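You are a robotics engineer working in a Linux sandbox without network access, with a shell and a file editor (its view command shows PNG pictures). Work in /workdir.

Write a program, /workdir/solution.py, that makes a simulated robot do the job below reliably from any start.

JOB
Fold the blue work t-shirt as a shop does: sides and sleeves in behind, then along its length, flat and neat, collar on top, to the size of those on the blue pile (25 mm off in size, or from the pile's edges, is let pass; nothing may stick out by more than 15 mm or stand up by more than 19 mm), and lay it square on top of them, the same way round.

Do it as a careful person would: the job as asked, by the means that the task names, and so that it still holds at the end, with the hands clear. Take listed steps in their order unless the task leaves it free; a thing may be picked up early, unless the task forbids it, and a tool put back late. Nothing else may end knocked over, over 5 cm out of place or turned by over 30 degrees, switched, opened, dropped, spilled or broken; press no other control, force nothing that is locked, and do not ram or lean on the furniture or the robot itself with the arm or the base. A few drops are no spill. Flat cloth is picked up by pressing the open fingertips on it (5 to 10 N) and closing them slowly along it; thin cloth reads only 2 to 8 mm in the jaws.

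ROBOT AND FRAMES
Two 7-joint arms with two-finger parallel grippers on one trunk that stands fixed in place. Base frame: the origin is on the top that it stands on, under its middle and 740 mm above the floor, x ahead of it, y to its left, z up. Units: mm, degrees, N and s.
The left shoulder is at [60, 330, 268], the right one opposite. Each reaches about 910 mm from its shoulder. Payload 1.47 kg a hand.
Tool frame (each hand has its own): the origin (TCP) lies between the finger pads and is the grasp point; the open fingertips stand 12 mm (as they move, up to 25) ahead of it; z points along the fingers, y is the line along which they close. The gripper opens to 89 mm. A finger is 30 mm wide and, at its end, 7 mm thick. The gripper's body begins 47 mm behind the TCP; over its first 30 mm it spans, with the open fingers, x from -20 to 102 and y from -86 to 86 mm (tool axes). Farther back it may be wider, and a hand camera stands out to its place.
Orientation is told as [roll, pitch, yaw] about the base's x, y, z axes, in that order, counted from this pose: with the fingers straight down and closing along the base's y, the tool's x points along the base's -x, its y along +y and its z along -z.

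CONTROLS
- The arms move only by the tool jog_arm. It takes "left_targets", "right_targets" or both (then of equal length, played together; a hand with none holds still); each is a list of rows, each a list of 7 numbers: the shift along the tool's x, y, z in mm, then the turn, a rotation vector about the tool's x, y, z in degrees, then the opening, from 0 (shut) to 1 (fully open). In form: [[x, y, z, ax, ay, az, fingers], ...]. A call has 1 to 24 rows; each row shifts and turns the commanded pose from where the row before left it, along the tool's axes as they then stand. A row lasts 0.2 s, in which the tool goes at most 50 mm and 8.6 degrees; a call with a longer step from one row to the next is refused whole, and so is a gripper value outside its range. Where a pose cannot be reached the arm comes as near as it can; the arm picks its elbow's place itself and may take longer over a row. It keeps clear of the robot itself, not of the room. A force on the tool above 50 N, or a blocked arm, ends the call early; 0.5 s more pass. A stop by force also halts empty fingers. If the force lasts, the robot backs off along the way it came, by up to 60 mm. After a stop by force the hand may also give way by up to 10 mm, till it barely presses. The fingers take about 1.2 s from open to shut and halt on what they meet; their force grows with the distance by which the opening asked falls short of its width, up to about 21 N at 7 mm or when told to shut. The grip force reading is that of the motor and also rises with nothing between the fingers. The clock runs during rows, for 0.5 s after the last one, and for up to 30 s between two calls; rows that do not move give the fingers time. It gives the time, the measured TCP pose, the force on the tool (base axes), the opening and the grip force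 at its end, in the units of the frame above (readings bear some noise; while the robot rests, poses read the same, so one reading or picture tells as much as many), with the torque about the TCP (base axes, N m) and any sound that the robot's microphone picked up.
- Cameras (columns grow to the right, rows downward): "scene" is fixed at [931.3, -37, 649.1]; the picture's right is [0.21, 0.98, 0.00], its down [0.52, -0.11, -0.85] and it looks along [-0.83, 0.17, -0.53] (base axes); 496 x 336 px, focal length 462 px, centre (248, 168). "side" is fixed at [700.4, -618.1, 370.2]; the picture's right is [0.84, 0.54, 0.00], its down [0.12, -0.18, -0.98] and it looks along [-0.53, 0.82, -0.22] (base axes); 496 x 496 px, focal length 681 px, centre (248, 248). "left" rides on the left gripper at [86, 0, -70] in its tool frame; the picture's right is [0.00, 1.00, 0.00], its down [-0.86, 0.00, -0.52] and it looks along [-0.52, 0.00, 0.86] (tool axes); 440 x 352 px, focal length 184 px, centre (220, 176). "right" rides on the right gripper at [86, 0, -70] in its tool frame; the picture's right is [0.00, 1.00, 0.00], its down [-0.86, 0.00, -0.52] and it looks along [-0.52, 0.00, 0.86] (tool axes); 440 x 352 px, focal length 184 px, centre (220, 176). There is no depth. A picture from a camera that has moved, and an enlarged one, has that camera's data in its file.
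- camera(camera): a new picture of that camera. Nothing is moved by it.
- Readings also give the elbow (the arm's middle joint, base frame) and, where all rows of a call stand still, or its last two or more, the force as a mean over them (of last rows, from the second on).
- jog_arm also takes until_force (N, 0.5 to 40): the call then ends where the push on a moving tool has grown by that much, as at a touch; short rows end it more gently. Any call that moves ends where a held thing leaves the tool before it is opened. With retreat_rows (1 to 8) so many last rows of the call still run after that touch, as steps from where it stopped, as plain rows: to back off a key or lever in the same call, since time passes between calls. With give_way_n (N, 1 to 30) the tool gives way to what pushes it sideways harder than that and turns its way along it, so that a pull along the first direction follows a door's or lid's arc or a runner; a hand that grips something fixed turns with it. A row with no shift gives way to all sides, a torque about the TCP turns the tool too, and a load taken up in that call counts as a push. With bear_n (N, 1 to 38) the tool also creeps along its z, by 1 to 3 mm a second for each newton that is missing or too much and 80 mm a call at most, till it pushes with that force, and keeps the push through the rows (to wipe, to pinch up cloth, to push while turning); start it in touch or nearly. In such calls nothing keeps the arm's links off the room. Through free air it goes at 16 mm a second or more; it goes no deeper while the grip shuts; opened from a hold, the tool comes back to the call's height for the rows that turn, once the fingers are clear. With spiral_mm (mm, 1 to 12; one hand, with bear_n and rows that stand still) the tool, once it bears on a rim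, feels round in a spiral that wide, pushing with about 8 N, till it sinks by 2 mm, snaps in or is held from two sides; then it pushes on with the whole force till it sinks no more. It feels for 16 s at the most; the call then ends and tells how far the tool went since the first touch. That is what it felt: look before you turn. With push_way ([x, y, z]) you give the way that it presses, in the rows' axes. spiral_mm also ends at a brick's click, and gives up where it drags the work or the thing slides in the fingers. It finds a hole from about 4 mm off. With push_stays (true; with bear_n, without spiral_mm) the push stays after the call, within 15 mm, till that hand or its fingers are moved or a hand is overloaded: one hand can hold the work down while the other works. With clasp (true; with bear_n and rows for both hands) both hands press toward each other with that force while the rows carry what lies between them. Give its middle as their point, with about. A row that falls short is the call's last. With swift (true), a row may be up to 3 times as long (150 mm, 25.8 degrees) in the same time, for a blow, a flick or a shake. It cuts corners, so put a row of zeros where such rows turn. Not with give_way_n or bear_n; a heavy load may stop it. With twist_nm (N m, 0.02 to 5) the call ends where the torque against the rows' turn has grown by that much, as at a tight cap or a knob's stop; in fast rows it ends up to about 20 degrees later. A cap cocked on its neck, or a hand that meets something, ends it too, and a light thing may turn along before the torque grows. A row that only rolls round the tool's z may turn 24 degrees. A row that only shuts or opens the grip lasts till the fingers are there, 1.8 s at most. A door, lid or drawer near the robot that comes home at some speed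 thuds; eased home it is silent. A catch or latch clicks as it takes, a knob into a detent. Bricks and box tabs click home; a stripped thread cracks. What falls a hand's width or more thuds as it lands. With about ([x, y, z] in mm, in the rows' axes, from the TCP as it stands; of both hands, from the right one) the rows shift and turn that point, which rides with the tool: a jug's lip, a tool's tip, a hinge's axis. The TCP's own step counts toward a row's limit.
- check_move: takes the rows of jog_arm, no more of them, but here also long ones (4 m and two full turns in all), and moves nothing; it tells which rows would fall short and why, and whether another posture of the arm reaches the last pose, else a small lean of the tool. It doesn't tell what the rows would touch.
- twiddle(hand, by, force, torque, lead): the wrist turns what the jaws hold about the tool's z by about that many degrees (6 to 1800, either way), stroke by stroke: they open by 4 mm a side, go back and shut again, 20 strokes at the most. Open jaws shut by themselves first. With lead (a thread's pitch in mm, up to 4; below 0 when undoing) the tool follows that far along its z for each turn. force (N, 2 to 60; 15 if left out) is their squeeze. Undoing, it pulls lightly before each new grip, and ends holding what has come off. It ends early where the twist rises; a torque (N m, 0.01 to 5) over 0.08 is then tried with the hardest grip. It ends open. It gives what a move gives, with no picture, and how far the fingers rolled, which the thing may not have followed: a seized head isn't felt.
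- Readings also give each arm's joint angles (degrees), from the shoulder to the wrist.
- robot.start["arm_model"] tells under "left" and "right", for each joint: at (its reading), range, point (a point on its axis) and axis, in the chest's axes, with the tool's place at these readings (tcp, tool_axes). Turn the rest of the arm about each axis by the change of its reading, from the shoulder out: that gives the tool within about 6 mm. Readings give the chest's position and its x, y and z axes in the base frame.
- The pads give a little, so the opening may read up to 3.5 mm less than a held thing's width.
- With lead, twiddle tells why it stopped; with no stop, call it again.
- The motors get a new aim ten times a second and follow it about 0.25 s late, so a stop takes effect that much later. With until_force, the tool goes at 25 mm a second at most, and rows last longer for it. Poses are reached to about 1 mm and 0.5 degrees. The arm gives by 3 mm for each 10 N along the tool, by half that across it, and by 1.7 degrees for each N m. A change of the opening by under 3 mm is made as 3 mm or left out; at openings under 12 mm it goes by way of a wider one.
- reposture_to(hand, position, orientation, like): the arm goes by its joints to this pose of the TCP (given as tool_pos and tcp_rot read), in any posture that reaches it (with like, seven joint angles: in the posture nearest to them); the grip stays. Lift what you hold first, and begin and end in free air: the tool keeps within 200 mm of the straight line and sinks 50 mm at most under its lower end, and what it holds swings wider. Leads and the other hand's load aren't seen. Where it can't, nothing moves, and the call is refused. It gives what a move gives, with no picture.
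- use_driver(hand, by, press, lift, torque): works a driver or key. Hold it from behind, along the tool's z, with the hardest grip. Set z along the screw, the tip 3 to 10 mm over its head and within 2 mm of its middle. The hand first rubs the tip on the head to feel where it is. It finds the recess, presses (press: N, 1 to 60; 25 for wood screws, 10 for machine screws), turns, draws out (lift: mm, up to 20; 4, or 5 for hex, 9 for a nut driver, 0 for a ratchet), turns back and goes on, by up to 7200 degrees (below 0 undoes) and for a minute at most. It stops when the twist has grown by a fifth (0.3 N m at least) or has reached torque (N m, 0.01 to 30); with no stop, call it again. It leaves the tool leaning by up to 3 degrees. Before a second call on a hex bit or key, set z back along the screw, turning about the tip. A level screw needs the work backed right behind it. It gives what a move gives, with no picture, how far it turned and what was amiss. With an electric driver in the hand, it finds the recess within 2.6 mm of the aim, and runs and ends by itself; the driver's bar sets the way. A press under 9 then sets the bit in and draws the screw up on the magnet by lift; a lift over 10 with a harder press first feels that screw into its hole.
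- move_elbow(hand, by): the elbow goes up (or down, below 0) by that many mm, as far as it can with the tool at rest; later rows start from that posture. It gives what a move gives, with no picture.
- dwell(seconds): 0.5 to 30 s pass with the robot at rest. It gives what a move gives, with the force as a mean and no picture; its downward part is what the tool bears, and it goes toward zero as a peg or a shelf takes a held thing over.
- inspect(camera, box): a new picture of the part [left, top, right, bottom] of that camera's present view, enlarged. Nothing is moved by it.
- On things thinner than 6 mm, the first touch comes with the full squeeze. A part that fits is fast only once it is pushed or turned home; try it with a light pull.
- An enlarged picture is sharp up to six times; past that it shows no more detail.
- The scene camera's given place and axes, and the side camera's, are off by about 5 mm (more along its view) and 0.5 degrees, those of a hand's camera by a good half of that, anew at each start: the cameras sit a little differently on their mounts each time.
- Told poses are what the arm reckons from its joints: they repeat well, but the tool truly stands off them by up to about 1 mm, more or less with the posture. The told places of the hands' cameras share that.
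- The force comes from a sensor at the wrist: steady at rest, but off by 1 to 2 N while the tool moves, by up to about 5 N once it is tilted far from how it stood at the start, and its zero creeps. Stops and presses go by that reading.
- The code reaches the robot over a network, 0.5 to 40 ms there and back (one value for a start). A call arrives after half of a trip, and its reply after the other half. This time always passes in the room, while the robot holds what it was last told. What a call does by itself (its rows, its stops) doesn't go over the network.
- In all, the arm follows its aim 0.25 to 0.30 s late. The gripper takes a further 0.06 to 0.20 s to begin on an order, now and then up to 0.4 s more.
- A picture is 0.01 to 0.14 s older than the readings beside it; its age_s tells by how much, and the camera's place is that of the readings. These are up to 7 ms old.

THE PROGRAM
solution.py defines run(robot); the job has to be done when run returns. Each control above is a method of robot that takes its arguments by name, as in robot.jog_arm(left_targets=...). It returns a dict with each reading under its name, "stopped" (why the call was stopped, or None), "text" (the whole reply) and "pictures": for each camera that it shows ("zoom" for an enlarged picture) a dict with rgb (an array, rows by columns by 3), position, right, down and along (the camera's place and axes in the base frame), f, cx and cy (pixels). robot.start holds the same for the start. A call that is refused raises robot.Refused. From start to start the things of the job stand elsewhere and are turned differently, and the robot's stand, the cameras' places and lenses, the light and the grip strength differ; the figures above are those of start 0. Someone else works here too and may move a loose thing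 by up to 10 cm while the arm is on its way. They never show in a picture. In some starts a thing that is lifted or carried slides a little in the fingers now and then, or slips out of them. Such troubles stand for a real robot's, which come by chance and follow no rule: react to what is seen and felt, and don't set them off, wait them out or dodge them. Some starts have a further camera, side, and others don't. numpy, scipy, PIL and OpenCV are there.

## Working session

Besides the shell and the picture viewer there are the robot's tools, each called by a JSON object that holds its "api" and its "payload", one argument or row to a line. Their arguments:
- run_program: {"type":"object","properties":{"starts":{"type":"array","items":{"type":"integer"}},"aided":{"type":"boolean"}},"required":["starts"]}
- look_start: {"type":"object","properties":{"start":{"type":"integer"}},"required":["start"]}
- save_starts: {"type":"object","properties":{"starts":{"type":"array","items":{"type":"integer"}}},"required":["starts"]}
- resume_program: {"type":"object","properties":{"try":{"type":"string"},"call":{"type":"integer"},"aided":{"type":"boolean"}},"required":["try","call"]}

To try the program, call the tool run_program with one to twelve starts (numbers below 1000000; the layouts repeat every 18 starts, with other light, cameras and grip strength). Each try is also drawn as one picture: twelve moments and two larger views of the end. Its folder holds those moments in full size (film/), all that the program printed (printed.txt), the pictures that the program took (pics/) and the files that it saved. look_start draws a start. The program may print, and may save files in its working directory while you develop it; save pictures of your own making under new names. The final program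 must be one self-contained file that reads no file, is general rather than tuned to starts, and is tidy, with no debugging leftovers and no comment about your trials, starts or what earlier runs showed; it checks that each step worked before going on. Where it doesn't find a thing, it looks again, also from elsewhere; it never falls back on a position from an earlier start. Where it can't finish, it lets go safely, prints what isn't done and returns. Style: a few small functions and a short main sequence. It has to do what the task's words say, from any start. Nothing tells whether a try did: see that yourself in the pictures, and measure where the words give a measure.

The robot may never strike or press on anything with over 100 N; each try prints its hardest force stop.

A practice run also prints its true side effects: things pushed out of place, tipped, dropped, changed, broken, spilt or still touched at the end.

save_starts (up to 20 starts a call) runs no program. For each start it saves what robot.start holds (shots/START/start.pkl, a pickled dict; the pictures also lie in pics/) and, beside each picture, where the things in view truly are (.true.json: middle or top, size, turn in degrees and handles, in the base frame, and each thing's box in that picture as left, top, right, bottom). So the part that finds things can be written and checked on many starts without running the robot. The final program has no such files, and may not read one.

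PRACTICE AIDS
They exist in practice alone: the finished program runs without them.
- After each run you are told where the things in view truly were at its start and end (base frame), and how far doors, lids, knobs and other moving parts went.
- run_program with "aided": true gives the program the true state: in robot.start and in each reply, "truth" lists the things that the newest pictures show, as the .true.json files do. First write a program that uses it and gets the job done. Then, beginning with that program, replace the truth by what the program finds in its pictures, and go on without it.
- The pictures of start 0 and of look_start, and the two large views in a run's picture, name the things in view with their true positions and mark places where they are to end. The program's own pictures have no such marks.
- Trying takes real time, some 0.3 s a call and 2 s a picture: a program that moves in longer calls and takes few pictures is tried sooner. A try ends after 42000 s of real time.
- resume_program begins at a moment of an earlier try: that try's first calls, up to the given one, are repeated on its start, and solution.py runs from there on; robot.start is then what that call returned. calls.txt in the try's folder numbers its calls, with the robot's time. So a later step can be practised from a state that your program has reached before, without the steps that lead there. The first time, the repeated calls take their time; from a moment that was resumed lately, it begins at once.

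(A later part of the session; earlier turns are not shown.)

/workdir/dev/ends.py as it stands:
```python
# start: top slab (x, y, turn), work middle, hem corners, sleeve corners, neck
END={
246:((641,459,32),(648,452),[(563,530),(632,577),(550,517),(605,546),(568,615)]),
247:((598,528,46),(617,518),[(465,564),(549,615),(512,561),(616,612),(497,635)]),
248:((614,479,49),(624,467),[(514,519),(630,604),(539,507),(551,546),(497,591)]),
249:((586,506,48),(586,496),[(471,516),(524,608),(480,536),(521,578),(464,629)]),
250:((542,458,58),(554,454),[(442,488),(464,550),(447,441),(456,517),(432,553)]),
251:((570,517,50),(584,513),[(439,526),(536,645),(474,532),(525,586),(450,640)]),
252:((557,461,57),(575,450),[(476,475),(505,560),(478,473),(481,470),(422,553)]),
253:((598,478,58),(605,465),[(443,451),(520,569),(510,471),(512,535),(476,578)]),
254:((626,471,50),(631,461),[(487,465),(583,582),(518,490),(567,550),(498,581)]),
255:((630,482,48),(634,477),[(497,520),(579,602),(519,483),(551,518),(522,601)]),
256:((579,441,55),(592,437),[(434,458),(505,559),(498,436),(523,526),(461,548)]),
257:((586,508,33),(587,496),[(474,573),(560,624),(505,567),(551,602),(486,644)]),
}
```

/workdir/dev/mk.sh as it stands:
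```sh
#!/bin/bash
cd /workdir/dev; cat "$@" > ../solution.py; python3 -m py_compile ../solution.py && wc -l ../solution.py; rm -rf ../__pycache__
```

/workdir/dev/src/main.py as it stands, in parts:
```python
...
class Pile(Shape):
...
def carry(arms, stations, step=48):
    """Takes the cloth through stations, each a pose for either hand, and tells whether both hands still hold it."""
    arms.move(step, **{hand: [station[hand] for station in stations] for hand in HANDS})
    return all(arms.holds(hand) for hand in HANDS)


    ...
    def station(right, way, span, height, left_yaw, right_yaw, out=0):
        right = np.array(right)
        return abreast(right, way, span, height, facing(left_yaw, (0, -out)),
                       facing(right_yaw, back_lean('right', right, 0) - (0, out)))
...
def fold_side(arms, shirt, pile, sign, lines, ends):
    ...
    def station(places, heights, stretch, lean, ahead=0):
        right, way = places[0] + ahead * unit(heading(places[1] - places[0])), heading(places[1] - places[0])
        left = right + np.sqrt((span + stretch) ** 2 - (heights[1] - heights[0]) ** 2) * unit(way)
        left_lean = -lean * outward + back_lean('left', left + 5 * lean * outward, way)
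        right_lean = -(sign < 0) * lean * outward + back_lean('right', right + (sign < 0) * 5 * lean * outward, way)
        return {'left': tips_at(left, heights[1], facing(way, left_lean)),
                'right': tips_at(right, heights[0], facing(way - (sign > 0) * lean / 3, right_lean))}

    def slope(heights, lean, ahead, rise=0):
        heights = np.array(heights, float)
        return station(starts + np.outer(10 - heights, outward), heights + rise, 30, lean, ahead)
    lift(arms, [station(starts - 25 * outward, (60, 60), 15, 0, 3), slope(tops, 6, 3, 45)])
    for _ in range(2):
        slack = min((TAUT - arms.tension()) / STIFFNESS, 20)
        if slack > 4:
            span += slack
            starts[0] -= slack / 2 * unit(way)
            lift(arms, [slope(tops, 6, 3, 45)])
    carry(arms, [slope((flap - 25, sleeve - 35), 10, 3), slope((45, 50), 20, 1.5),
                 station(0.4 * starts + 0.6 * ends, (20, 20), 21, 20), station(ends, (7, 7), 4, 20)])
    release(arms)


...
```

```bash
cd /workdir/dev && sed -n 300,425p src/main.py; cat src/wrap.py; cat me.py; cat hm.py
```

```text
        far = self.edge(-1, -120, 80)
        fold = np.median(self.end(-1, far + np.arange(40, 200, 10)))
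        collar = self.end(1, far + np.arange(20, 200, 4))
        self.width = known.width if known else self.edge(1, -120, 80) - far
        self.length = known.length if known else collar.max() - fold
        self.origin = self.at(fold + self.length / 2, far + self.width / 2)
        self.pushed = known.pushed if known else np.zeros(2)   # how far the robot has slid and turned it
        if not (240 < self.width < 310 and 310 < self.length < 390 and abs(collar.max() - fold - self.length) < 20):
            raise Trouble('the pile is not in view')
        if collar[0] > collar.max() - 8:
            raise Trouble("the pile's collars do not face the wall")

    def covers(self, places, margin):
        along, across = self.local(places)
        return (np.abs(along) < self.length / 2 + 30) & (across < self.width / 2 + margin) & (across > -self.width)

    def askew(self):
        """The turn that sets it broadside to the right arm."""
        return heading(self.origin - BASE['right']) + 88 - self.way


def find_print(colours, mask):
    """The middle of the lettering on the chest and the way across it, if all of it shows."""
    letters = ndimage.binary_erosion(mask, iterations=6) & ~is_blue(colours)
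    points = PLACES[largest(ndimage.binary_dilation(letters, iterations=6)) & letters]
    if len(points) > 40:
        across = heading(np.linalg.eigh(np.cov(points.T))[1][:, 1]) % 180
        first, last = np.percentile(points @ unit(across), [1, 99])
        if 120 < last - first < 200:
            return points.mean(0) + ((first + last) / 2 - points.mean(0) @ unit(across)) * unit(across), across - 90
    return None, 0


def find_pile(arms, known=None):
    for place in ((770, 60), (720, 0), (810, 110)):
        try:
            return Pile(arms.look('left', place, 500, PILE_TOP - 4), known)
        except Trouble as trouble:
            reason = trouble
    raise reason


def is_heap(shirt):
    return np.ptp(shirt.points, axis=0).max() < 630


def find_shirt(arms, pile):
    """The shirt on the bench. Unless it is a heap, it is measured from its print and along its edge on the wall's side."""
    for shift in ((0, 0), (50, 25), (-30, -25)):
        collar_end = arms.look('left', np.add((560, 80), shift), 440, CLOTH_TOP)
        hem_end = arms.look('right', np.add((200, -295), shift), 440, CLOTH_TOP)
        colours = np.where(PLACES[..., :1] > 310, collar_end, hem_end)
        mask = largest(is_blue(colours) & ~pile.covers(PLACES, 8))
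        shirt = Shape(mask, *find_print(colours, mask))
        if mask.sum() > 15000 and is_heap(shirt):
            return shirt
        if shirt.origin is not None and shirt.end(-1, 0) < -440:
            for _ in range(2):
                shirt.align([1], -400, 0 if shirt.side(1, -280) < 180 else -160)
            return shirt
    raise Trouble('the shirt is not seen as a heap, nor lying open with its print up')


def heap_corners(heap):
    """Where to pinch the sleeve, farthest from the heap's point, and the hem corner beside it; and the heap's way."""
    hull = cv2.convexHull(heap.points.astype(np.float32))[:, 0]
    chords = np.linalg.norm(hull[:, None] - hull, axis=2)
    ends = hull[list(np.unravel_index(chords.argmax(), chords.shape))]
    sleeve, point = sorted(ends, key=lambda end: np.linalg.norm(end - heap.points.mean(0)))
    way = heading(point - sleeve)
    beside = heap.points[(heap.points - sleeve) @ unit(way - 90) > 70]
    if not (480 < chords.max() < 620 and abs(way) < 50 and len(beside)):
        raise Trouble('no sleeve and hem corner lie free')
    hem = beside[np.argmax(beside @ unit(way - 135))]

    def inside(corner, radius):
        return heap.points[np.linalg.norm(heap.points - corner, axis=1) < radius].mean(0)
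    return inside(sleeve, 60) + 6 * unit(way + 90), inside(hem, 42) + 3 * unit(way + 90), way


# ---------------------------------------------------------------- handling cloth

def approach(arms, spots, shirt, pile, swivels, height=120):
    """Brings the hands over their spots, given as (place, axes), and makes sure that the shirt still lies as seen."""
    for hand, (place, axes) in spots.items():
        arms.reposture(hand, tips_at(place, height, axes), swivels[hand])
    for hand, (place, _) in spots.items():
        colours = arms.top_view(hand, CLOTH_TOP)
        near = (np.linalg.norm(PLACES - place, axis=-1) < 90) & (colours.min(-1) >= 1) & ~pile.covers(PLACES, 20)
        if np.mean(is_blue(colours)[near] != shirt.mask[near]) > 0.2:
            raise Missed('the shirt has been moved')


def pinch(arms, spots, opening, thickness, force=9):
    """Presses the open fingertips on the cloth and closes them along it, wider if they miss some of its layers."""
    for wider in (opening, opening + 0.1, opening + 0.2):
        arms.move(step=30, **{hand: [tips_at(place, 60, axes, wider), tips_at(place, 5 + 15 * abs(axes[2, 0]), axes)]
                              for hand, (place, axes) in spots.items()})
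        closing = [[0, 0, 0, 0, 0, 0, now] for now in np.linspace(wider, 0, round(wider * 10))]
        arms.play({hand: closing for hand in spots}, bear_n=force)
        spots = {hand: spot for hand, spot in spots.items() if not arms.holds(hand, thickness)}
        if not spots:
            return
        if wider < opening + 0.15:
            arms.set_fingers(spots, 0.25)
    if not all(arms.holds(hand) for hand in spots):
        raise Missed('the cloth was not caught')


def carry(arms, stations, step=48):
    """Takes the cloth through stations, each a pose for either hand, and tells whether both hands still hold it."""
    arms.move(step, **{hand: [station[hand] for station in stations] for hand in HANDS})
    return all(arms.holds(hand) for hand in HANDS)


def lift(arms, stations, step=48):
    """Carries the cloth up through stations, and puts it back down if a hand loses it."""
    first = {hand: arms.pose(hand) for hand in HANDS}
    if not carry(arms, stations, step):
        carry(arms, stations[-2::-1] + [first], step)
        raise Missed('the cloth slipped out of the fingers')


def release(arms, away=(0, 0), opening=0.3):
    """Opens the fingers and draws them off the cloth."""
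    arms.set_fingers(HANDS, opening)


# ---------------------------------------------------------------- development logging
import time as _time, pickle as _pickle
def UV(p): return (BENCH.T@np.array([*p[:3]] if len(p)>2 else [*p,0],float))
def _work(rep):
    w=[x for x in rep.get('truth') or [] if 'work' in x['name']]
    return w[0] if w else None
_A=Arms
class Arms(_A):
    tag=''
    def __init__(s,robot):
        if 'arm_model' not in robot.start: print('no arm model')
        super().__init__(robot); s.t0=_time.time(); s.n=0; s.real=type(robot).__name__!='Fake'
        s.opening={h:(0. if s.state[h+'_gripper_width']<11 else min(1,s.state[h+'_gripper_width']/88.9)) for h in HANDS}
        globals()['_arms']=s
    def log(s,*a):
        if s.real:
            with open('log.txt','a') as f: print(*a,file=f)
        elif s.robot.verbose: print('   #',*a) if not str(a[0])[:1].isdigit() and 'pic' not in str(a[0]) else None
    def call(s,control,**kw):
        try: r=super().call(control,**kw)
        except s.robot.Refused as e:
            s.log('REFUSED',control,str(e)[:300]); raise
        s.n+=1
        if control in('camera','inspect'):
            w=_work(r); f=[x for x in r.get('truth') or [] if 'folded' in x['name']]
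            s.log('   pic',s.n,kw['camera'],*( [[UV(c).round().astype(int).tolist() for c in w['own_corners']+[w['neck']]],'top',w['top_z']] if w else []),*[f"pile{UV(x['centre']).round().astype(int).tolist()}/{x['yaw']-45:.0f}" for x in f])
        else:
            l=s.state
            s.log(f"{s.n} {s.tag} t{l['time']} r{_time.time()-s.t0:.0f}",*[f"|{h[0]} {s.tips(h).round().astype(int).tolist()} F{UV(l[h+'_wrist_force']).round(1).tolist()} w{l[h+'_gripper_width']} q{np.round(l[h+'_joint angles']).astype(int).tolist()}" for h in HANDS], r.get('stopped') or '', r.get('text','')[r.get('text','').find('short')-80:][:200].replace('\n',' ') if 'short' in r.get('text','') else '')
        return r
def _tagged(name):
    f=globals()[name]
    def g(arms,*a,**k):
        old=arms.tag; arms.tag=name
        if not arms.real: arms.robot.tag=name; arms.robot.before(name,*a)
        try: r=f(arms,*a,**k)
        except Trouble as t: arms.log('TROUBLE',name,t); raise
        if not arms.real: arms.robot.after(name,*a); arms.robot.tag=old
        arms.tag=old
        if name=='find_pile':
            arms.log('PILE',r.origin.round(1),round(r.way-90,1),round(r.width),round(r.length))
            if not a or a[0] is None: _vary(arms,r); arms.home=r
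        if name=='push_pile': arms.log('PUSH',np.round(a[1:]))
        if name in STEREO:
            arms.reposture('left',tips_at((750,-100),250,facing(-20)))
            stereo(arms,np.array([250.,-200]),0,0,name[5:9] if name[1]=='o' else 'pat','right',[((u,v),100 if u<200 else 70) for u,v in ((-20,-150),(0,-280),(140,-290),(130,-140),(280,-130),(290,-280),(440,-270),(430,-120),(540,-190))])
        return r
    g.__name__=name; globals()[name]=g
for _n in 'find_pile find_shirt spread fold_wall_side fold_front_side push_pile lay_on_pile let_go flatten see_stack'.split(): _tagged(_n)
STEREO=[]
_carry=carry
def carry(arms,stations,step=48):
    try: return _carry(arms,stations,step)
    finally:
        if arms.tag in SNAP: snap(arms)
_shots=[]
def stereo(arms,centre,rot,base,tag,hand,views):
    Z=[]; old=arms.tag; arms.tag='stereo'
    if not arms.real: arms.robot.tag='stereo'
    for i,(c,yaw) in enumerate(views):
        axes=facing(yaw,31*unit(yaw))
        pose=(np.array([*(c-45*unit(yaw)),base+310])-axes@CAMERA,axes,1)
        if i==0: arms.reposture(hand,pose); arms.move(**{hand:[pose]})
        else: arms.move(**{hand:[pose]})
        if arms.real:
            r=arms.call('inspect',camera=hand,box=[60,10,380,266]); Z.append({k:np.array(v) for k,v in r['pictures']['zoom'].items()})
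    if arms.real:
        w=_work(r); f=[x for x in r.get('truth') or [] if 'folded' in x['name']]
        if base>0: centre=centre-5*unit(rot+90)
        if f and base>0: centre,rot=UV(f[0]['centre'])[:2],f[0]['yaw']-45
        _shots.append(dict(tag=tag,centre=centre,rot=rot,base=base,Z=Z,work=w)); _pickle.dump(_shots,open('stereo.pkl','wb'))
    arms.tag=old
def snap(arms):
    if arms.real:
        for c in ('scene','side'):
            try: arms.call('camera',camera=c)
            except arms.robot.Refused: pass
_back=put_pile_back
def put_pile_back(arms,pile,outline):
    arms.log('OUTLINE',outline.min(1).round(),outline.max(1).round(),'pushed',pile.pushed.round())
    t,a=-pile.pushed*(abs(pile.pushed[0])>25)
    try: return _back(arms,pile,outline)
    finally:
        pile.origin=pile.origin+t*unit(pile.way+90+a/2); pile.way+=a
        views=[(pile.at(a,c),-60) for a,c in ((130,70),(130,-70),(10,-70),(10,70),(-100,70),(-100,-70))]
        stereo(arms,pile.origin,pile.way-90,39,'end','left',views)
_next=next_step
def next_step(shirt,pile):
    r=_next(shirt,pile)
    if not is_heap(shirt):
        al=np.array([-440,-300,-170,-60,40,110])
        _arms.log('SHIRT',shirt.origin.round(),round(shirt.way,1),'W',shirt.side(1,al).round(),'F',shirt.side(-1,al).round(),'umax',shirt.points[:,0].max(),'room',round(room(shirt,pile)),r.__name__)
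    return r
_flatten=flatten
def flatten(arms,pile):
    views=[(pile.at(a,c),-60) for a,c in ((130,70),(130,-70),(10,-70),(10,70),(-100,70),(-100,-70))]
    if 0: stereo(arms,pile.origin,pile.way-90,39,'laid','left',views)
    _flatten(arms,pile)
_LAY={0:(699,-64,0),1:(771,-83,9),2:(785,-115,2),3:(797,-101,2),4:(713,-97,3),5:(784,-33,-9),6:(794,-86,18),7:(785,-112,-6),8:(783,-107,-1),9:(801,-135,5),10:(776,-104,-9),11:(769,-88,-6),12:(784,-108,-12),13:(794,-46,-2),14:(776,-94,2),15:(776,-54,1),16:(690,-65,16),17:(769,-37,0)}
def _vary(arms,pile):
    d={k:np.linalg.norm([*(pile.origin-p[:2]),3*(pile.way-90-p[2])]) for k,p in _LAY.items()}; k=min(d,key=d.get)
    if d[k]>12: k=12
    globals().update(VAR.get(k,{})); arms.log('LAYOUT',k,VAR.get(k))
SNAP=[]; VAR={}

_drape=drape
def drape(pile,span):
    S=_drape(pile,span); _arms.log('DRAPE span',round(span),[(round(np.degrees(np.arccos(-s['right'][1][2,2]))),round(overreach('right',s['right']))) for s in S]); return S
_tension=Arms.tension
def _t(s):
    t=_tension(s); s.log('TENSION',s.tag,round(t,2),'span',round(np.linalg.norm(s.tips('left')-s.tips('right')))); return t
Arms.tension=_t
"""me.py run [tag]: outline of the finished package in the pile's frame"""
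from hm import *
def outline(S,z=50):
    pile=(*S['centre'],S['rot']); half=(220,240); Z=[nofingers(p) for p in S['Z']]
    X,Y=np.meshgrid(np.arange(-half[0],half[0],1.),np.arange(half[1],-half[1],-1.))
    a=np.radians(pile[2]); best=np.full(X.shape,1e9); col=np.zeros(X.shape+(3,),np.float32)
    for p in Z:
        im=pileview(dict(p,rgb=p['rgb'].astype(np.float32)),pile,z,1.,half,False)
        d=UV(p['position'])[:2]-S['centre']; cx,cy=d@(np.cos(a),np.sin(a)),d@(-np.sin(a),np.cos(a))
        dist=np.hypot(X-cx,Y-cy)+1e4*(cv2.erode(im.sum(-1),np.ones((5,5)))<3); k=dist<best; col[k]=im[k]; best[k]=dist[k]
    f=cv2.GaussianBlur(col,(0,0),1); blue=(f[...,2]-f[...,0])>.16*(f[...,2]+f[...,0]+40)
    lab,_=ndimage.label(ndimage.binary_opening(blue,iterations=3)); m=ndimage.binary_fill_holes(lab==1+np.argmax(np.bincount(lab.ravel())[1:]))
    return col,m,X,Y
if __name__=='__main__':
    tag=sys.argv[2] if len(sys.argv)>2 else 'end'; ims=[];names=[]
    for r in sorted(glob.glob(f'/workdir/runs/{int(sys.argv[1]):03d}_*/stereo.pkl'),key=lambda r:int(r.split('start')[-1].split('/')[0])):
        s=r.split('start')[-1].split('/')[0]
        for S in pickle.load(open(r,'rb')):
            if S['tag']!=tag: continue
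            col,m,X,Y=outline(S); x,y=X[m],Y[m]; a=np.radians(S['rot']); w=S['work']
            o=f"{s:4s} W{x.max()-x.min():.0f} [{x.min():.0f},{x.max():.0f}] L{y.max()-y.min():.0f} [{y.min():.0f},{y.max():.0f}] |"
            for yy in (-155,-90,-20,50,110):
                k=np.abs(y-yy)<3; o+=f" {x[k].min():.0f}/{x[k].max():.0f}"
            o+=' | fold'+''.join(f" {y[np.abs(x-xx)<3].min():.0f}" for xx in (-100,0,100))
            if w:
                K=[UV(k[:2])-S['centre'] for k in w['corners']+[w['neck']]]
                o+=' |'+''.join(f" ({d@(np.cos(a),np.sin(a)):.0f},{d@(-np.sin(a),np.cos(a)):.0f})" for d in K)+f" top {w['top_z']-39:.0f}"
            print(o); im=np.clip(col*1.3,0,255).astype(np.uint8); cv2.rectangle(im,(220-143,240-186),(220+143,240+186),(255,255,255),1); ims.append(im); names.append(s)
    sheet(ims,4,440,names=names,asp=480/440,gain=1)
"""hm.py run starts... : stereo height maps of the finished package"""
from v import *
import re
from scipy import ndimage
def truthpile(r):
    L=[l for l in open(r+'/log.txt') if 'pile[' in l]; m=re.search(r'pile\[(-?\d+), (-?\d+), 29\]/(-?\d+)',L[-1]); return tuple(map(int,m.groups()))
def heightmap(Z,pile,res=1.0,half=(190,220),zs=np.arange(-4,115,1.5),win=9):
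    views=[dict(p,rgb=p['rgb'].astype(np.float32).mean(-1)) for p in Z]
    cost=[]
    for z in zs:
        ims=[pileview(p,pile,z,res,half,False) for p in views]; ok=[i>3 for i in ims]
        hs=[]
        for i in ims:
            h=cv2.GaussianBlur(i,(0,0),0.8)-cv2.GaussianBlur(i,(0,0),4); hs.append(h/np.sqrt(cv2.GaussianBlur(h*h,(0,0),4)+0.3))
        num=0;den=0
        for a in range(len(ims)):
            for b in range(a):
                w=cv2.erode((ok[a]&ok[b]).astype(np.uint8),np.ones((13,13))).astype(np.float32)
                num=num+hs[a]*hs[b]*w; den=den+w
        cost.append(cv2.GaussianBlur(num/np.maximum(den,1),(0,0),win/2.5))
    C=np.array(cost)
    # semi-global smoothing
    def sgm(C,axis):
        C=np.moveaxis(C,axis,1); out=np.zeros_like(C)
        for rng in (range(C.shape[1]),range(C.shape[1]-1,-1,-1)):
            prev=None
            for i in rng:
                c=C[:,i]
                if prev is not None:
                    m=prev.max(0); nb=np.maximum(np.vstack([prev[1:],prev[-1:]]),np.vstack([prev[:1],prev[:-1]]))
                    c=c+np.maximum(np.maximum(prev,nb-0.25),m-4)-m
                out[:,i]+=c; prev=c
        return np.moveaxis(out,1,axis)
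    S=sgm(C,1)+sgm(C,2)
    H=ndimage.median_filter(zs[S.argmax(0)],7)
    cols=[]
    u,v,rot=pile; a=np.radians(rot)
    X,Y=np.meshgrid(np.arange(-half[0],half[0],res),np.arange(half[1],-half[1],-res))
    U=u+X*np.cos(a)-Y*np.sin(a); V=v+X*np.sin(a)+Y*np.cos(a)
    P=np.stack([(U-V)*S2,(U+V)*S2,H],-1); best=np.full(H.shape,1e9); col=np.zeros(H.shape+(3,),np.uint8)
    for p in Z:
        uv=np.nan_to_num(project(p,P),nan=-99).astype(np.float32)-.5
        im=cv2.remap(p['rgb'],uv[...,0],uv[...,1],cv2.INTER_CUBIC); d=np.linalg.norm(P-p['position'],axis=-1)+1e4*(cv2.erode(im.sum(-1).astype(np.float32),np.ones((5,5)))<12)
        k=d<best; col[k]=im[k]; best[k]=d[k]
    return H,col,X,Y
def nofingers(p):
    im=p['rgb'].copy(); f=cv2.GaussianBlur(im.astype(np.float32),(0,0),1.5); h=im.shape[0]
    blue=(f[...,2]-f[...,0])>.16*(f[...,2]+f[...,0]+40)
    m=~blue&(f.max(-1)<95); m[:int(h*.66)]=0
    m=ndimage.binary_dilation(ndimage.binary_opening(m,iterations=3),iterations=12); im=np.maximum(im,1); im[m]=0
    return dict(p,rgb=im,mask=m)
def job(a):
    name,S=a; Z=[nofingers(p) for p in S['Z']]; base=S['base']; pile=(*S['centre'],S['rot'])
    half=(190,220) if base>0 else (400,210); res=1.25
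    H,col,X,Y=heightmap(Z,pile,res,half,zs=np.arange(-4,base+(70 if base>0 else 52),1.5))
    f=col.astype(float); blue=(f[...,2]-f[...,0])>.16*(f[...,2]+f[...,0]+40); blue=ndimage.binary_fill_holes(ndimage.binary_opening(blue,iterations=2))
    m=blue&(H>base+4); core=ndimage.binary_erosion(m,iterations=8)
    c=cv2.applyColorMap(np.clip((H-base)/50*255,0,255).astype(np.uint8),cv2.COLORMAP_TURBO)[...,::-1].copy(); c[~blue]=0
    col=np.clip(col*1.3,0,255).astype(np.uint8); w=S['work']
    q=lambda x,y:(int((x+half[0])/res),int((half[1]-y)/res))
    if base>0:
        for im in (c,col): cv2.rectangle(im,q(-143,186),q(143,-186),(255,255,255),1)
    K=''
    if w:
        for k in w['own_corners']+[w['neck']]:
            d=UV(k[:2])-S['centre']; a=np.radians(S['rot']); x,y=d@(np.cos(a),np.sin(a)),d@(-np.sin(a),np.cos(a)); cv2.circle(col,q(x,y),3,(255,60,60),-1); K+=f" ({x:.0f},{y:.0f},{k[2]-base:.0f})"
    return col,c,f"{name} {S['tag']} top {w['top_z']-base if w else 0:.0f} med {np.median(H[core])-base:.0f} p99 {np.percentile(H[core],99)-base:.0f}",K
if __name__=='__main__':
    from multiprocessing import Pool
    J=[]
    for run in sys.argv[1].split(','):
        for r in sorted(glob.glob(f'/workdir/runs/{int(run):03d}_*/stereo.pkl'),key=lambda r:int(r.split('start')[-1].split('/')[0])):
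            s=r.split('start')[-1].split('/')[0]
            J+=[(f'{run}/{s}',S) for S in pickle.load(open(r,'rb')) if all((a==s or a==S['tag']) for a in sys.argv[2:3]) or s in sys.argv[2:]]
    cv2.setNumThreads(1)
    R=Pool(2).map(job,J); ims=[];names=[]
    for a,b,n,K in R: ims+=[a,b]; names+=['',n]; print(n,K)
    if J[0][1]['base']>0: sheet(ims,6 if len(J)>2 else 4,304,names=names,asp=352/304,gain=1)
    else: sheet(ims,4,480,names=names,asp=210/400,gain=1)
```

```bash
cd /workdir/dev && python3 - <<'E'
s=open('src/main.py').read()
old="""    carry(arms, [slope((flap - 25, sleeve - 35), 10, 3), slope((45, 50), 20, 1.5),
                 station(0.4 * starts + 0.6 * ends, (20, 20), 21, 20), station(ends, (7, 7), 4, 20)])
"""
new="""    carry(arms, [slope((flap - 25, sleeve - 35), 10, 3), station(ends - 28 * outward, (42, 47), 25, 20),
                 station(ends, (7, 7), 4, 20)])
"""
assert old in s
open('src/main.py','w').write(s.replace(old,new))
E
./mk.sh src/main.py src/wrap.py && timeout 500 python3 fake2.py 0 0 1 2 3 4 5 6 2>&1 | tail -30; ./mk.sh src/main.py; diff ../solution.py final_028.py
```

```text
824 ../solution.py
start 0
Not done: the shirt does not lie face up and square with the pile
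220 {'wall': (76, 'elb', 'spread'), 'back': (-42, 'up', 'fold_wall_side'), 'self': (18, 'r wri-sho', 'fold_front_side'), 'pole': (32, 'r body', 'spread'), 'lim': (2, 'r J4', 'fold_wall_side'), 'short': (0, 'left', 'stereo'), 'arms': (39, 'Lsho-Rf2', 'lay_on_pile')}
start 1
Not done: the shirt does not lie face up and square with the pile
205 {'wall': (76, 'elb', 'spread'), 'back': (-42, 'up', 'fold_wall_side'), 'arms': (20, 'Lbody-Rf2', 'spread'), 'self': (18, 'r wri-sho', 'fold_front_side'), 'pole': (32, 'r body', 'spread'), 'lim': (2, 'r J4', 'fold_wall_side'), 'short': (0, 'left', 'stereo')}
start 2
Not done: the shirt does not lie face up and square with the pile
206 {'wall': (74, 'up', 'spread'), 'back': (-42, 'up', 'fold_wall_side'), 'arms': (25, 'Lbody-Rf2', 'spread'), 'self': (18, 'r wri-sho', 'fold_front_side'), 'pole': (32, 'r body', 'spread'), 'lim': (2, 'r J4', 'fold_wall_side'), 'short': (0, 'left', 'stereo')}
start 3
Not done: the shirt does not lie face up and square with the pile
206 {'wall': (56, 'up', 'spread'), 'back': (-42, 'up', 'fold_wall_side'), 'arms': (40, 'Lsho-Rf2', 'lay_on_pile'), 'self': (18, 'r wri-sho', 'fold_front_side'), 'pole': (32, 'r body', 'spread'), 'lim': (2, 'r J4', 'fold_wall_side'), 'short': (0, 'left', 'stereo')}
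start 4
Not done: the shirt does not lie face up and square with the pile
209 {'wall': (61, 'up', 'spread'), 'back': (-42, 'up', 'fold_wall_side'), 'arms': (32, 'Lbody-Rf2', 'spread'), 'self': (18, 'r wri-sho', 'fold_front_side'), 'pole': (27, 'l wri', 'spread'), 'lim': (2, 'r J4', 'fold_wall_side'), 'short': (0, 'left', 'stereo')}
start 5
Not done: the shirt does not lie face up and square with the pile
221 {'wall': (52, 'elb', 'push_pile'), 'back': (-42, 'up', 'fold_wall_side'), 'arms': (40, 'Lsho-Rf2', 'lay_on_pile'), 'self': (18, 'r wri-sho', 'fold_front_side'), 'pole': (32, 'l wri', 'spread'), 'lim': (2, 'r J4', 'fold_wall_side'), 'short': (0, 'left', 'stereo')}
start 6
Not done: the shirt does not lie face up and square with the pile
207 {'wall': (61, 'up', 'spread'), 'back': (-42, 'up', 'fold_wall_side'), 'arms': (32, 'Lbody-Rf2', 'spread'), 'self': (18, 'r wri-sho', 'fold_front_side'), 'pole': (32, 'r body', 'spread'), 'lim': (2, 'r J4', 'fold_wall_side'), 'short': (0, 'left', 'stereo')}
710 ../solution.py
554,555c554,555
<     carry(arms, [slope((flap - 25, sleeve - 35), 10, 3), station(ends - 28 * outward, (42, 47), 25, 20),
<                  station(ends, (7, 7), 4, 20)])
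---
>     carry(arms, [slope((flap - 25, sleeve - 35), 10, 3), slope((45, 50), 20, 1.5),
>                  station(0.4 * starts + 0.6 * ends, (20, 20), 21, 20), station(ends, (7, 7), 4, 20)])
```

{"api": "run_program", "payload": {
  "starts": [270,271,272,273,274,275,276,277,278,279,280,281]
}}

```text
start 270: the program ran to its end; ended at 246 s after 115 calls; force stops 0; side effects: none; picture: runs/033_start270/film.png
truly, at the start (base frame, mm): blue work t-shirt middle [260.0, -3.0, 17.0], its own corners (two of the hem, then the upper outer ends) [[237.0, -206.0, 2.0], [282.0, -28.0, 6.0], [282.0, -110.0, 1.0], [63.0, -201.0, 3.0]], the middle of its top edge [60.0, 14.0, 6.0], 29% lying open; folded blue t-shirt middle [540.0, 449.0, 29.0], turned 45.0 degrees; folded blue t-shirt middle [535.0, 451.0, 9.0], turned 42.0 degrees
truly, at the end (base frame, mm): blue work t-shirt middle [545.0, 420.0, 50.0], its own corners (two of the hem, then the upper outer ends) [[403.0, 459.0, 49.0], [479.0, 536.0, 48.0], [438.0, 419.0, 54.0], [455.0, 483.0, 45.0]], the middle of its top edge [438.0, 534.0, 41.0], 27% lying open; folded blue t-shirt middle [536.0, 438.0, 29.0], turned 49.0 degrees; folded blue t-shirt middle [533.0, 440.0, 9.0], turned 47.0 degrees

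start 271: the program ran to its end; ended at 238 s after 104 calls; force stops 0; side effects: none; picture: runs/033_start271/film.png
truly, at the start (base frame, mm): blue work t-shirt middle [319.0, 78.0, 17.0], its own corners (two of the hem, then the upper outer ends) [[328.0, -126.0, 2.0], [344.0, 57.0, 6.0], [358.0, -23.0, 1.0], [155.0, -148.0, 3.0]], the middle of its top edge [118.0, 64.0, 6.0], 29% lying open; folded blue t-shirt middle [604.0, 486.0, 29.0], turned 54.0 degrees; folded blue t-shirt middle [593.0, 478.0, 9.0], turned 51.0 degrees
truly, at the end (base frame, mm): blue work t-shirt middle [610.0, 461.0, 51.0], its own corners (two of the hem, then the upper outer ends) [[451.0, 468.0, 41.0], [539.0, 588.0, 44.0], [514.0, 452.0, 58.0], [515.0, 520.0, 53.0]], the middle of its top edge [478.0, 558.0, 41.0], 27% lying open; folded blue t-shirt middle [597.0, 479.0, 29.0], turned 57.0 degrees; folded blue t-shirt middle [592.0, 479.0, 9.0], turned 54.0 degrees

start 272: the program ran to its end; ended at 237 s after 105 calls; force stops 0; side effects: none; picture: runs/033_start272/film.png
truly, at the start (base frame, mm): blue work t-shirt middle [302.0, 102.0, 17.0], its own corners (two of the hem, then the upper outer ends) [[306.0, -102.0, 2.0], [327.0, 81.0, 6.0], [339.0, 0.0, 1.0], [133.0, -120.0, 3.0]], the middle of its top edge [102.0, 93.0, 6.0], 29% lying open; folded blue t-shirt middle [636.0, 474.0, 29.0], turned 47.0 degrees; folded blue t-shirt middle [628.0, 473.0, 9.0], turned 45.0 degrees
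truly, at the end (base frame, mm): blue work t-shirt middle [647.0, 471.0, 51.0], its own corners (two of the hem, then the upper outer ends) [[516.0, 519.0, 47.0], [590.0, 598.0, 43.0], [537.0, 479.0, 64.0], [604.0, 541.0, 44.0]], the middle of its top edge [524.0, 593.0, 41.0], 27% lying open; folded blue t-shirt middle [639.0, 471.0, 29.0], turned 49.0 degrees; folded blue t-shirt middle [636.0, 474.0, 9.0], turned 46.0 degrees

start 273: the program ran to its end; ended at 237 s after 104 calls; force stops 0; side effects: none; picture: runs/033_start273/film.png
truly, at the start (base frame, mm): blue work t-shirt middle [309.0, 124.0, 17.0], its own corners (two of the hem, then the upper outer ends) [[254.0, -73.0, 2.0], [326.0, 96.0, 6.0], [314.0, 15.0, 1.0], [83.0, -41.0, 3.0]], the middle of its top edge [113.0, 172.0, 6.0], 29% lying open; folded blue t-shirt middle [635.0, 492.0, 29.0], turned 47.0 degrees; folded blue t-shirt middle [628.0, 491.0, 9.0], turned 45.0 degrees
truly, at the end (base frame, mm): blue work t-shirt middle [643.0, 473.0, 50.0], its own corners (two of the hem, then the upper outer ends) [[510.0, 520.0, 43.0], [576.0, 609.0, 43.0], [529.0, 494.0, 60.0], [595.0, 546.0, 55.0]], the middle of its top edge [528.0, 596.0, 41.0], 28% lying open; folded blue t-shirt middle [635.0, 482.0, 29.0], turned 47.0 degrees; folded blue t-shirt middle [634.0, 488.0, 9.0], turned 44.0 degrees

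start 274: the program ran to its end; ended at 234 s after 108 calls; force stops 0; side effects: none; picture: runs/033_start274/film.png
truly, at the start (base frame, mm): blue work t-shirt middle [275.0, 92.0, 17.0], its own corners (two of the hem, then the upper outer ends) [[248.0, -110.0, 2.0], [297.0, 67.0, 6.0], [296.0, -15.0, 1.0], [74.0, -101.0, 3.0]], the middle of its top edge [75.0, 114.0, 6.0], 29% lying open; folded blue t-shirt middle [573.0, 436.0, 29.0], turned 48.0 degrees; folded blue t-shirt middle [566.0, 434.0, 9.0], turned 45.0 degrees
truly, at the end (base frame, mm): blue work t-shirt middle [584.0, 433.0, 51.0], its own corners (two of the hem, then the upper outer ends) [[454.0, 449.0, 47.0], [515.0, 518.0, 51.0], [470.0, 428.0, 66.0], [514.0, 495.0, 43.0]], the middle of its top edge [455.0, 535.0, 41.0], 27% lying open; folded blue t-shirt middle [577.0, 439.0, 29.0], turned 55.0 degrees; folded blue t-shirt middle [570.0, 436.0, 9.0], turned 52.0 degrees

start 275: the program ran to its end; ended at 253 s after 118 calls; force stops 0; side effects: none; picture: runs/033_start275/film.png
truly, at the start (base frame, mm): blue work t-shirt middle [304.0, 94.0, 17.0], its own corners (two of the hem, then the upper outer ends) [[249.0, -103.0, 2.0], [322.0, 66.0, 6.0], [310.0, -15.0, 1.0], [78.0, -70.0, 3.0]], the middle of its top edge [109.0, 143.0, 6.0], 30% lying open
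truly, at the end (base frame, mm): blue work t-shirt middle [604.0, 518.0, 51.0], its own corners (two of the hem, then the upper outer ends) [[488.0, 588.0, 43.0], [565.0, 653.0, 44.0], [497.0, 562.0, 63.0], [588.0, 622.0, 56.0]], the middle of its top edge [497.0, 654.0, 41.0], 27% lying open; folded blue t-shirt middle [594.0, 519.0, 29.0], turned 37.0 degrees; folded blue t-shirt middle [596.0, 526.0, 9.0], turned 35.0 degrees

start 276: the program ran to its end; ended at 241 s after 104 calls; force stops 0; side effects: none; picture: runs/033_start276/film.png
truly, at the start (base frame, mm): blue work t-shirt middle [298.0, 120.0, 17.0], its own corners (two of the hem, then the upper outer ends) [[286.0, -84.0, 2.0], [321.0, 96.0, 6.0], [327.0, 15.0, 1.0], [112.0, -89.0, 3.0]], the middle of its top edge [97.0, 126.0, 6.0], 29% lying open; folded blue t-shirt middle [622.0, 501.0, 29.0], turned 63.0 degrees; folded blue t-shirt middle [620.0, 499.0, 9.0], turned 61.0 degrees
truly, at the end (base frame, mm): blue work t-shirt middle [628.0, 484.0, 51.0], its own corners (two of the hem, then the upper outer ends) [[476.0, 450.0, 41.0], [533.0, 565.0, 45.0], [498.0, 486.0, 47.0], [575.0, 564.0, 54.0]], the middle of its top edge [479.0, 553.0, 41.0], 27% lying open; folded blue t-shirt middle [614.0, 488.0, 29.0], turned 63.0 degrees; folded blue t-shirt middle [617.0, 494.0, 9.0], turned 62.0 degrees

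start 277: the program ran to its end; ended at 235 s after 104 calls; force stops 0; side effects: none; picture: runs/033_start277/film.png
truly, at the start (base frame, mm): blue work t-shirt middle [322.0, 77.0, 17.0], its own corners (two of the hem, then the upper outer ends) [[290.0, -124.0, 2.0], [343.0, 52.0, 6.0], [340.0, -30.0, 1.0], [116.0, -112.0, 3.0]], the middle of its top edge [123.0, 103.0, 6.0], 29% lying open; folded blue t-shirt middle [635.0, 475.0, 29.0], turned 39.0 degrees; folded blue t-shirt middle [633.0, 480.0, 9.0], turned 37.0 degrees
truly, at the end (base frame, mm): blue work t-shirt middle [634.0, 447.0, 51.0], its own corners (two of the hem, then the upper outer ends) [[535.0, 491.0, 53.0], [585.0, 550.0, 45.0], [533.0, 494.0, 60.0], [569.0, 508.0, 54.0]], the middle of its top edge [510.0, 577.0, 41.0], 27% lying open; folded blue t-shirt middle [628.0, 465.0, 29.0], turned 41.0 degrees; folded blue t-shirt middle [630.0, 473.0, 9.0], turned 38.0 degrees

start 278: the program ran to its end; ended at 240 s after 107 calls; force stops 0; side effects: none; picture: runs/033_start278/film.png
truly, at the start (base frame, mm): blue work t-shirt middle [328.0, 87.0, 17.0], its own corners (two of the hem, then the upper outer ends) [[296.0, -115.0, 2.0], [349.0, 61.0, 6.0], [346.0, -21.0, 1.0], [123.0, -102.0, 3.0]], the middle of its top edge [129.0, 113.0, 6.0], 29% lying open; folded blue t-shirt middle [630.0, 478.0, 29.0], turned 44.0 degrees; folded blue t-shirt middle [625.0, 481.0, 9.0], turned 41.0 degrees
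truly, at the end (base frame, mm): blue work t-shirt middle [641.0, 471.0, 50.0], its own corners (two of the hem, then the upper outer ends) [[504.0, 519.0, 43.0], [587.0, 600.0, 46.0], [526.0, 497.0, 59.0], [560.0, 539.0, 45.0]], the middle of its top edge [524.0, 600.0, 41.0], 27% lying open; folded blue t-shirt middle [632.0, 474.0, 29.0], turned 47.0 degrees; folded blue t-shirt middle [630.0, 480.0, 9.0], turned 43.0 degrees

start 279: the program ran to its end; ended at 234 s after 106 calls; force stops 0; side effects: none; picture: runs/033_start279/film.png
truly, at the start (base frame, mm): blue work t-shirt middle [365.0, 66.0, 17.0], its own corners (two of the hem, then the upper outer ends) [[339.0, -137.0, 2.0], [386.0, 40.0, 6.0], [386.0, -41.0, 1.0], [165.0, -130.0, 3.0]], the middle of its top edge [164.0, 85.0, 6.0], 29% lying open; folded blue t-shirt middle [662.0, 471.0, 29.0], turned 50.0 degrees; folded blue t-shirt middle [653.0, 467.0, 9.0], turned 48.0 degrees
truly, at the end (base frame, mm): blue work t-shirt middle [672.0, 463.0, 50.0], its own corners (two of the hem, then the upper outer ends) [[544.0, 513.0, 45.0], [606.0, 576.0, 44.0], [555.0, 471.0, 60.0], [590.0, 522.0, 50.0]], the middle of its top edge [550.0, 578.0, 43.0], 27% lying open; folded blue t-shirt middle [659.0, 467.0, 29.0], turned 51.0 degrees; folded blue t-shirt middle [654.0, 468.0, 9.0], turned 48.0 degrees

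start 280: the program ran to its end; ended at 262 s after 119 calls; force stops 0; side effects: none; picture: runs/033_start280/film.png
truly, at the start (base frame, mm): blue work t-shirt middle [283.0, 124.0, 17.0], its own corners (two of the hem, then the upper outer ends) [[248.0, -77.0, 2.0], [303.0, 98.0, 6.0], [299.0, 17.0, 1.0], [74.0, -61.0, 3.0]], the middle of its top edge [84.0, 153.0, 6.0], 29% lying open; folded blue t-shirt middle [622.0, 475.0, 29.0], turned 36.0 degrees; folded blue t-shirt middle [618.0, 477.0, 9.0], turned 34.0 degrees
truly, at the end (base frame, mm): blue work t-shirt middle [633.0, 444.0, 52.0], its own corners (two of the hem, then the upper outer ends) [[538.0, 535.0, 50.0], [577.0, 524.0, 52.0], [517.0, 490.0, 54.0], [584.0, 524.0, 56.0]], the middle of its top edge [535.0, 583.0, 41.0], 26% lying open; folded blue t-shirt middle [627.0, 458.0, 29.0], turned 36.0 degrees; folded blue t-shirt middle [629.0, 465.0, 9.0], turned 35.0 degrees

start 281: the program ran to its end; ended at 252 s after 115 calls; force stops 0; side effects: none; picture: runs/033_start281/film.png
truly, at the start (base frame, mm): blue work t-shirt middle [316.0, 99.0, 17.0], its own corners (two of the hem, then the upper outer ends) [[294.0, -104.0, 2.0], [338.0, 75.0, 6.0], [339.0, -7.0, 1.0], [120.0, -100.0, 3.0]], the middle of its top edge [115.0, 115.0, 6.0], 29% lying open
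truly, at the end (base frame, mm): blue work t-shirt middle [624.0, 461.0, 51.0], its own corners (two of the hem, then the upper outer ends) [[489.0, 540.0, 41.0], [588.0, 599.0, 42.0], [512.0, 495.0, 66.0], [612.0, 555.0, 56.0]], the middle of its top edge [518.0, 595.0, 41.0], 27% lying open; folded blue t-shirt middle [614.0, 467.0, 29.0], turned 39.0 degrees; folded blue t-shirt middle [617.0, 476.0, 9.0], turned 38.0 degrees
```

```bash
cd /workdir/dev && cp src/main.py final_033.py && cat >> ends.py <<'E'
END.update({
270:((536,438,49),(545,420),[(403,459),(479,536),(438,419),(455,483),(438,534)]),
271:((597,479,57),(610,461),[(451,468),(539,588),(514,452),(515,520),(478,558)]),
272:((639,471,49),(647,471),[(516,519),(590,598),(537,479),(604,541),(524,593)]),
273:((635,482,47),(643,473),[(510,520),(576,609),(529,494),(595,546),(528,596)]),
274:((577,439,55),(584,433),[(454,449),(515,518),(470,428),(514,495),(455,535)]),
275:((594,519,37),(604,518),[(488,588),(565,653),(497,562),(588,622),(497,654)]),
276:((614,488,63),(628,484),[(476,450),(533,565),(498,486),(575,564),(479,553)]),
277:((628,465,41),(634,447),[(535,491),(585,550),(533,494),(569,508),(510,577)]),
278:((632,474,47),(641,471),[(504,519),(587,600),(526,497),(560,539),(524,600)]),
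279:((659,467,51),(672,463),[(544,513),(606,576),(555,471),(590,522),(550,578)]),
280:((627,458,36),(633,444),[(538,535),(577,524),(517,490),(584,524),(535,583)]),
281:((614,467,39),(624,461),[(489,540),(588,599),(512,495),(612,555),(518,595)]),
})
E
python3 fs.py 33; for d in ../runs/033_*; do echo $d $(cat $d/printed.txt); done; ls; diff ../solution.py src/main.py && echo same
```

```text
270 W293 [-162,131] L368 [-192,176] | -137/129 -140/127 -147/128 -160/130 -147/131 | mid (-8, -19) (-71, 114) (37, 107) (-79, 61) (-19, 91) (8, 137)
271 W299 [-159,140] L370 [-196,174] | -134/128 -141/131 -154/129 -157/140 -154/131 | mid (-8, -21) (-89, 116) (60, 108) (-68, 55) (-10, 91) (1, 143)
272 W283 [-137,146] L356 [-168,188] | -126/124 -133/130 -131/133 -135/142 -136/145 | mid (5, -6) (-44, 124) (64, 120) (-61, 82) (30, 72) (17, 167)
273 W289 [-146,143] L366 [-183,183] | -133/123 -133/125 -133/133 -144/141 -146/143 | mid (-1, -12) (-57, 117) (53, 130) (-64, 86) (20, 73) (10, 156)
274 W283 [-143,140] L355 [-179,176] | -123/133 -126/132 -134/136 -140/139 -140/139 | mid (-1, -9) (-62, 106) (29, 96) (-70, 81) (10, 84) (9, 155)
275 W280 [-137,143] L364 [-174,190] | -128/126 -133/129 -131/133 -135/141 -137/141 | mid (7, -7) (-43, 119) (57, 124) (-52, 93) (57, 86) (4, 166)
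276 W292 [-156,136] L370 [-187,183] | -135/124 -136/123 -144/129 -154/134 -155/135 | mid (3, -14) (-97, 106) (32, 107) (-54, 102) (50, 69) (-3, 150)
277 W279 [-150,129] L377 [-191,186] | -137/124 -140/123 -146/125 -149/128 -146/128 | mid (-7, -18) (-53, 81) (23, 92) (-53, 84) (-16, 71) (-16, 162)
278 W298 [-144,154] L366 [-181,185] | -129/132 -134/136 -132/143 -139/149 -143/152 | mid (4, -9) (-54, 124) (61, 119) (-55, 93) (-2, 97) (18, 165)
279 W280 [-136,144] L360 [-184,176] | -129/132 -132/136 -130/139 -135/143 -136/142 | mid (5, -13) (-37, 118) (51, 110) (-62, 83) (-1, 88) (18, 155)
280 W274 [-139,135] L378 [-191,187] | -134/125 -135/126 -135/127 -138/130 -139/132 | mid (-3, -15) (-27, 115) (-2, 83) (-70, 91) (4, 79) (-1, 155)
281 W281 [-141,140] L361 [-183,178] | -132/126 -133/127 -135/130 -140/134 -138/139 | mid (4, -11) (-51, 135) (63, 119) (-62, 86) (54, 70) (6, 160)
../runs/033_start270
../runs/033_start271
../runs/033_start272
../runs/033_start273
../runs/033_start274
../runs/033_start275
../runs/033_start276
../runs/033_start277
../runs/033_start278
../runs/033_start279
../runs/033_start280
../runs/033_start281
ab.py
bc.py
conv18.py
corners.py
dap.py
dap2.py
e1.py
e2.py
e3.py
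ends.py
fake.py
fake2.py
fin.py
final_028.py
final_033.py
fitctl.py
fs.py
hc.py
hc2.py
hm.py
jw.py
keys.py
lc.py
lg.sh
lib.py
m_left.png
m_right.png
m_scene.png
me.py
mk.sh
mont.py
o.png
o1.png
o2.png
o3.png
reach.py
scan.py
show.sh
sp.py
src
st.py
t1.py
t2.py
tn.py
tv.py
v.py
wd.py
same
```

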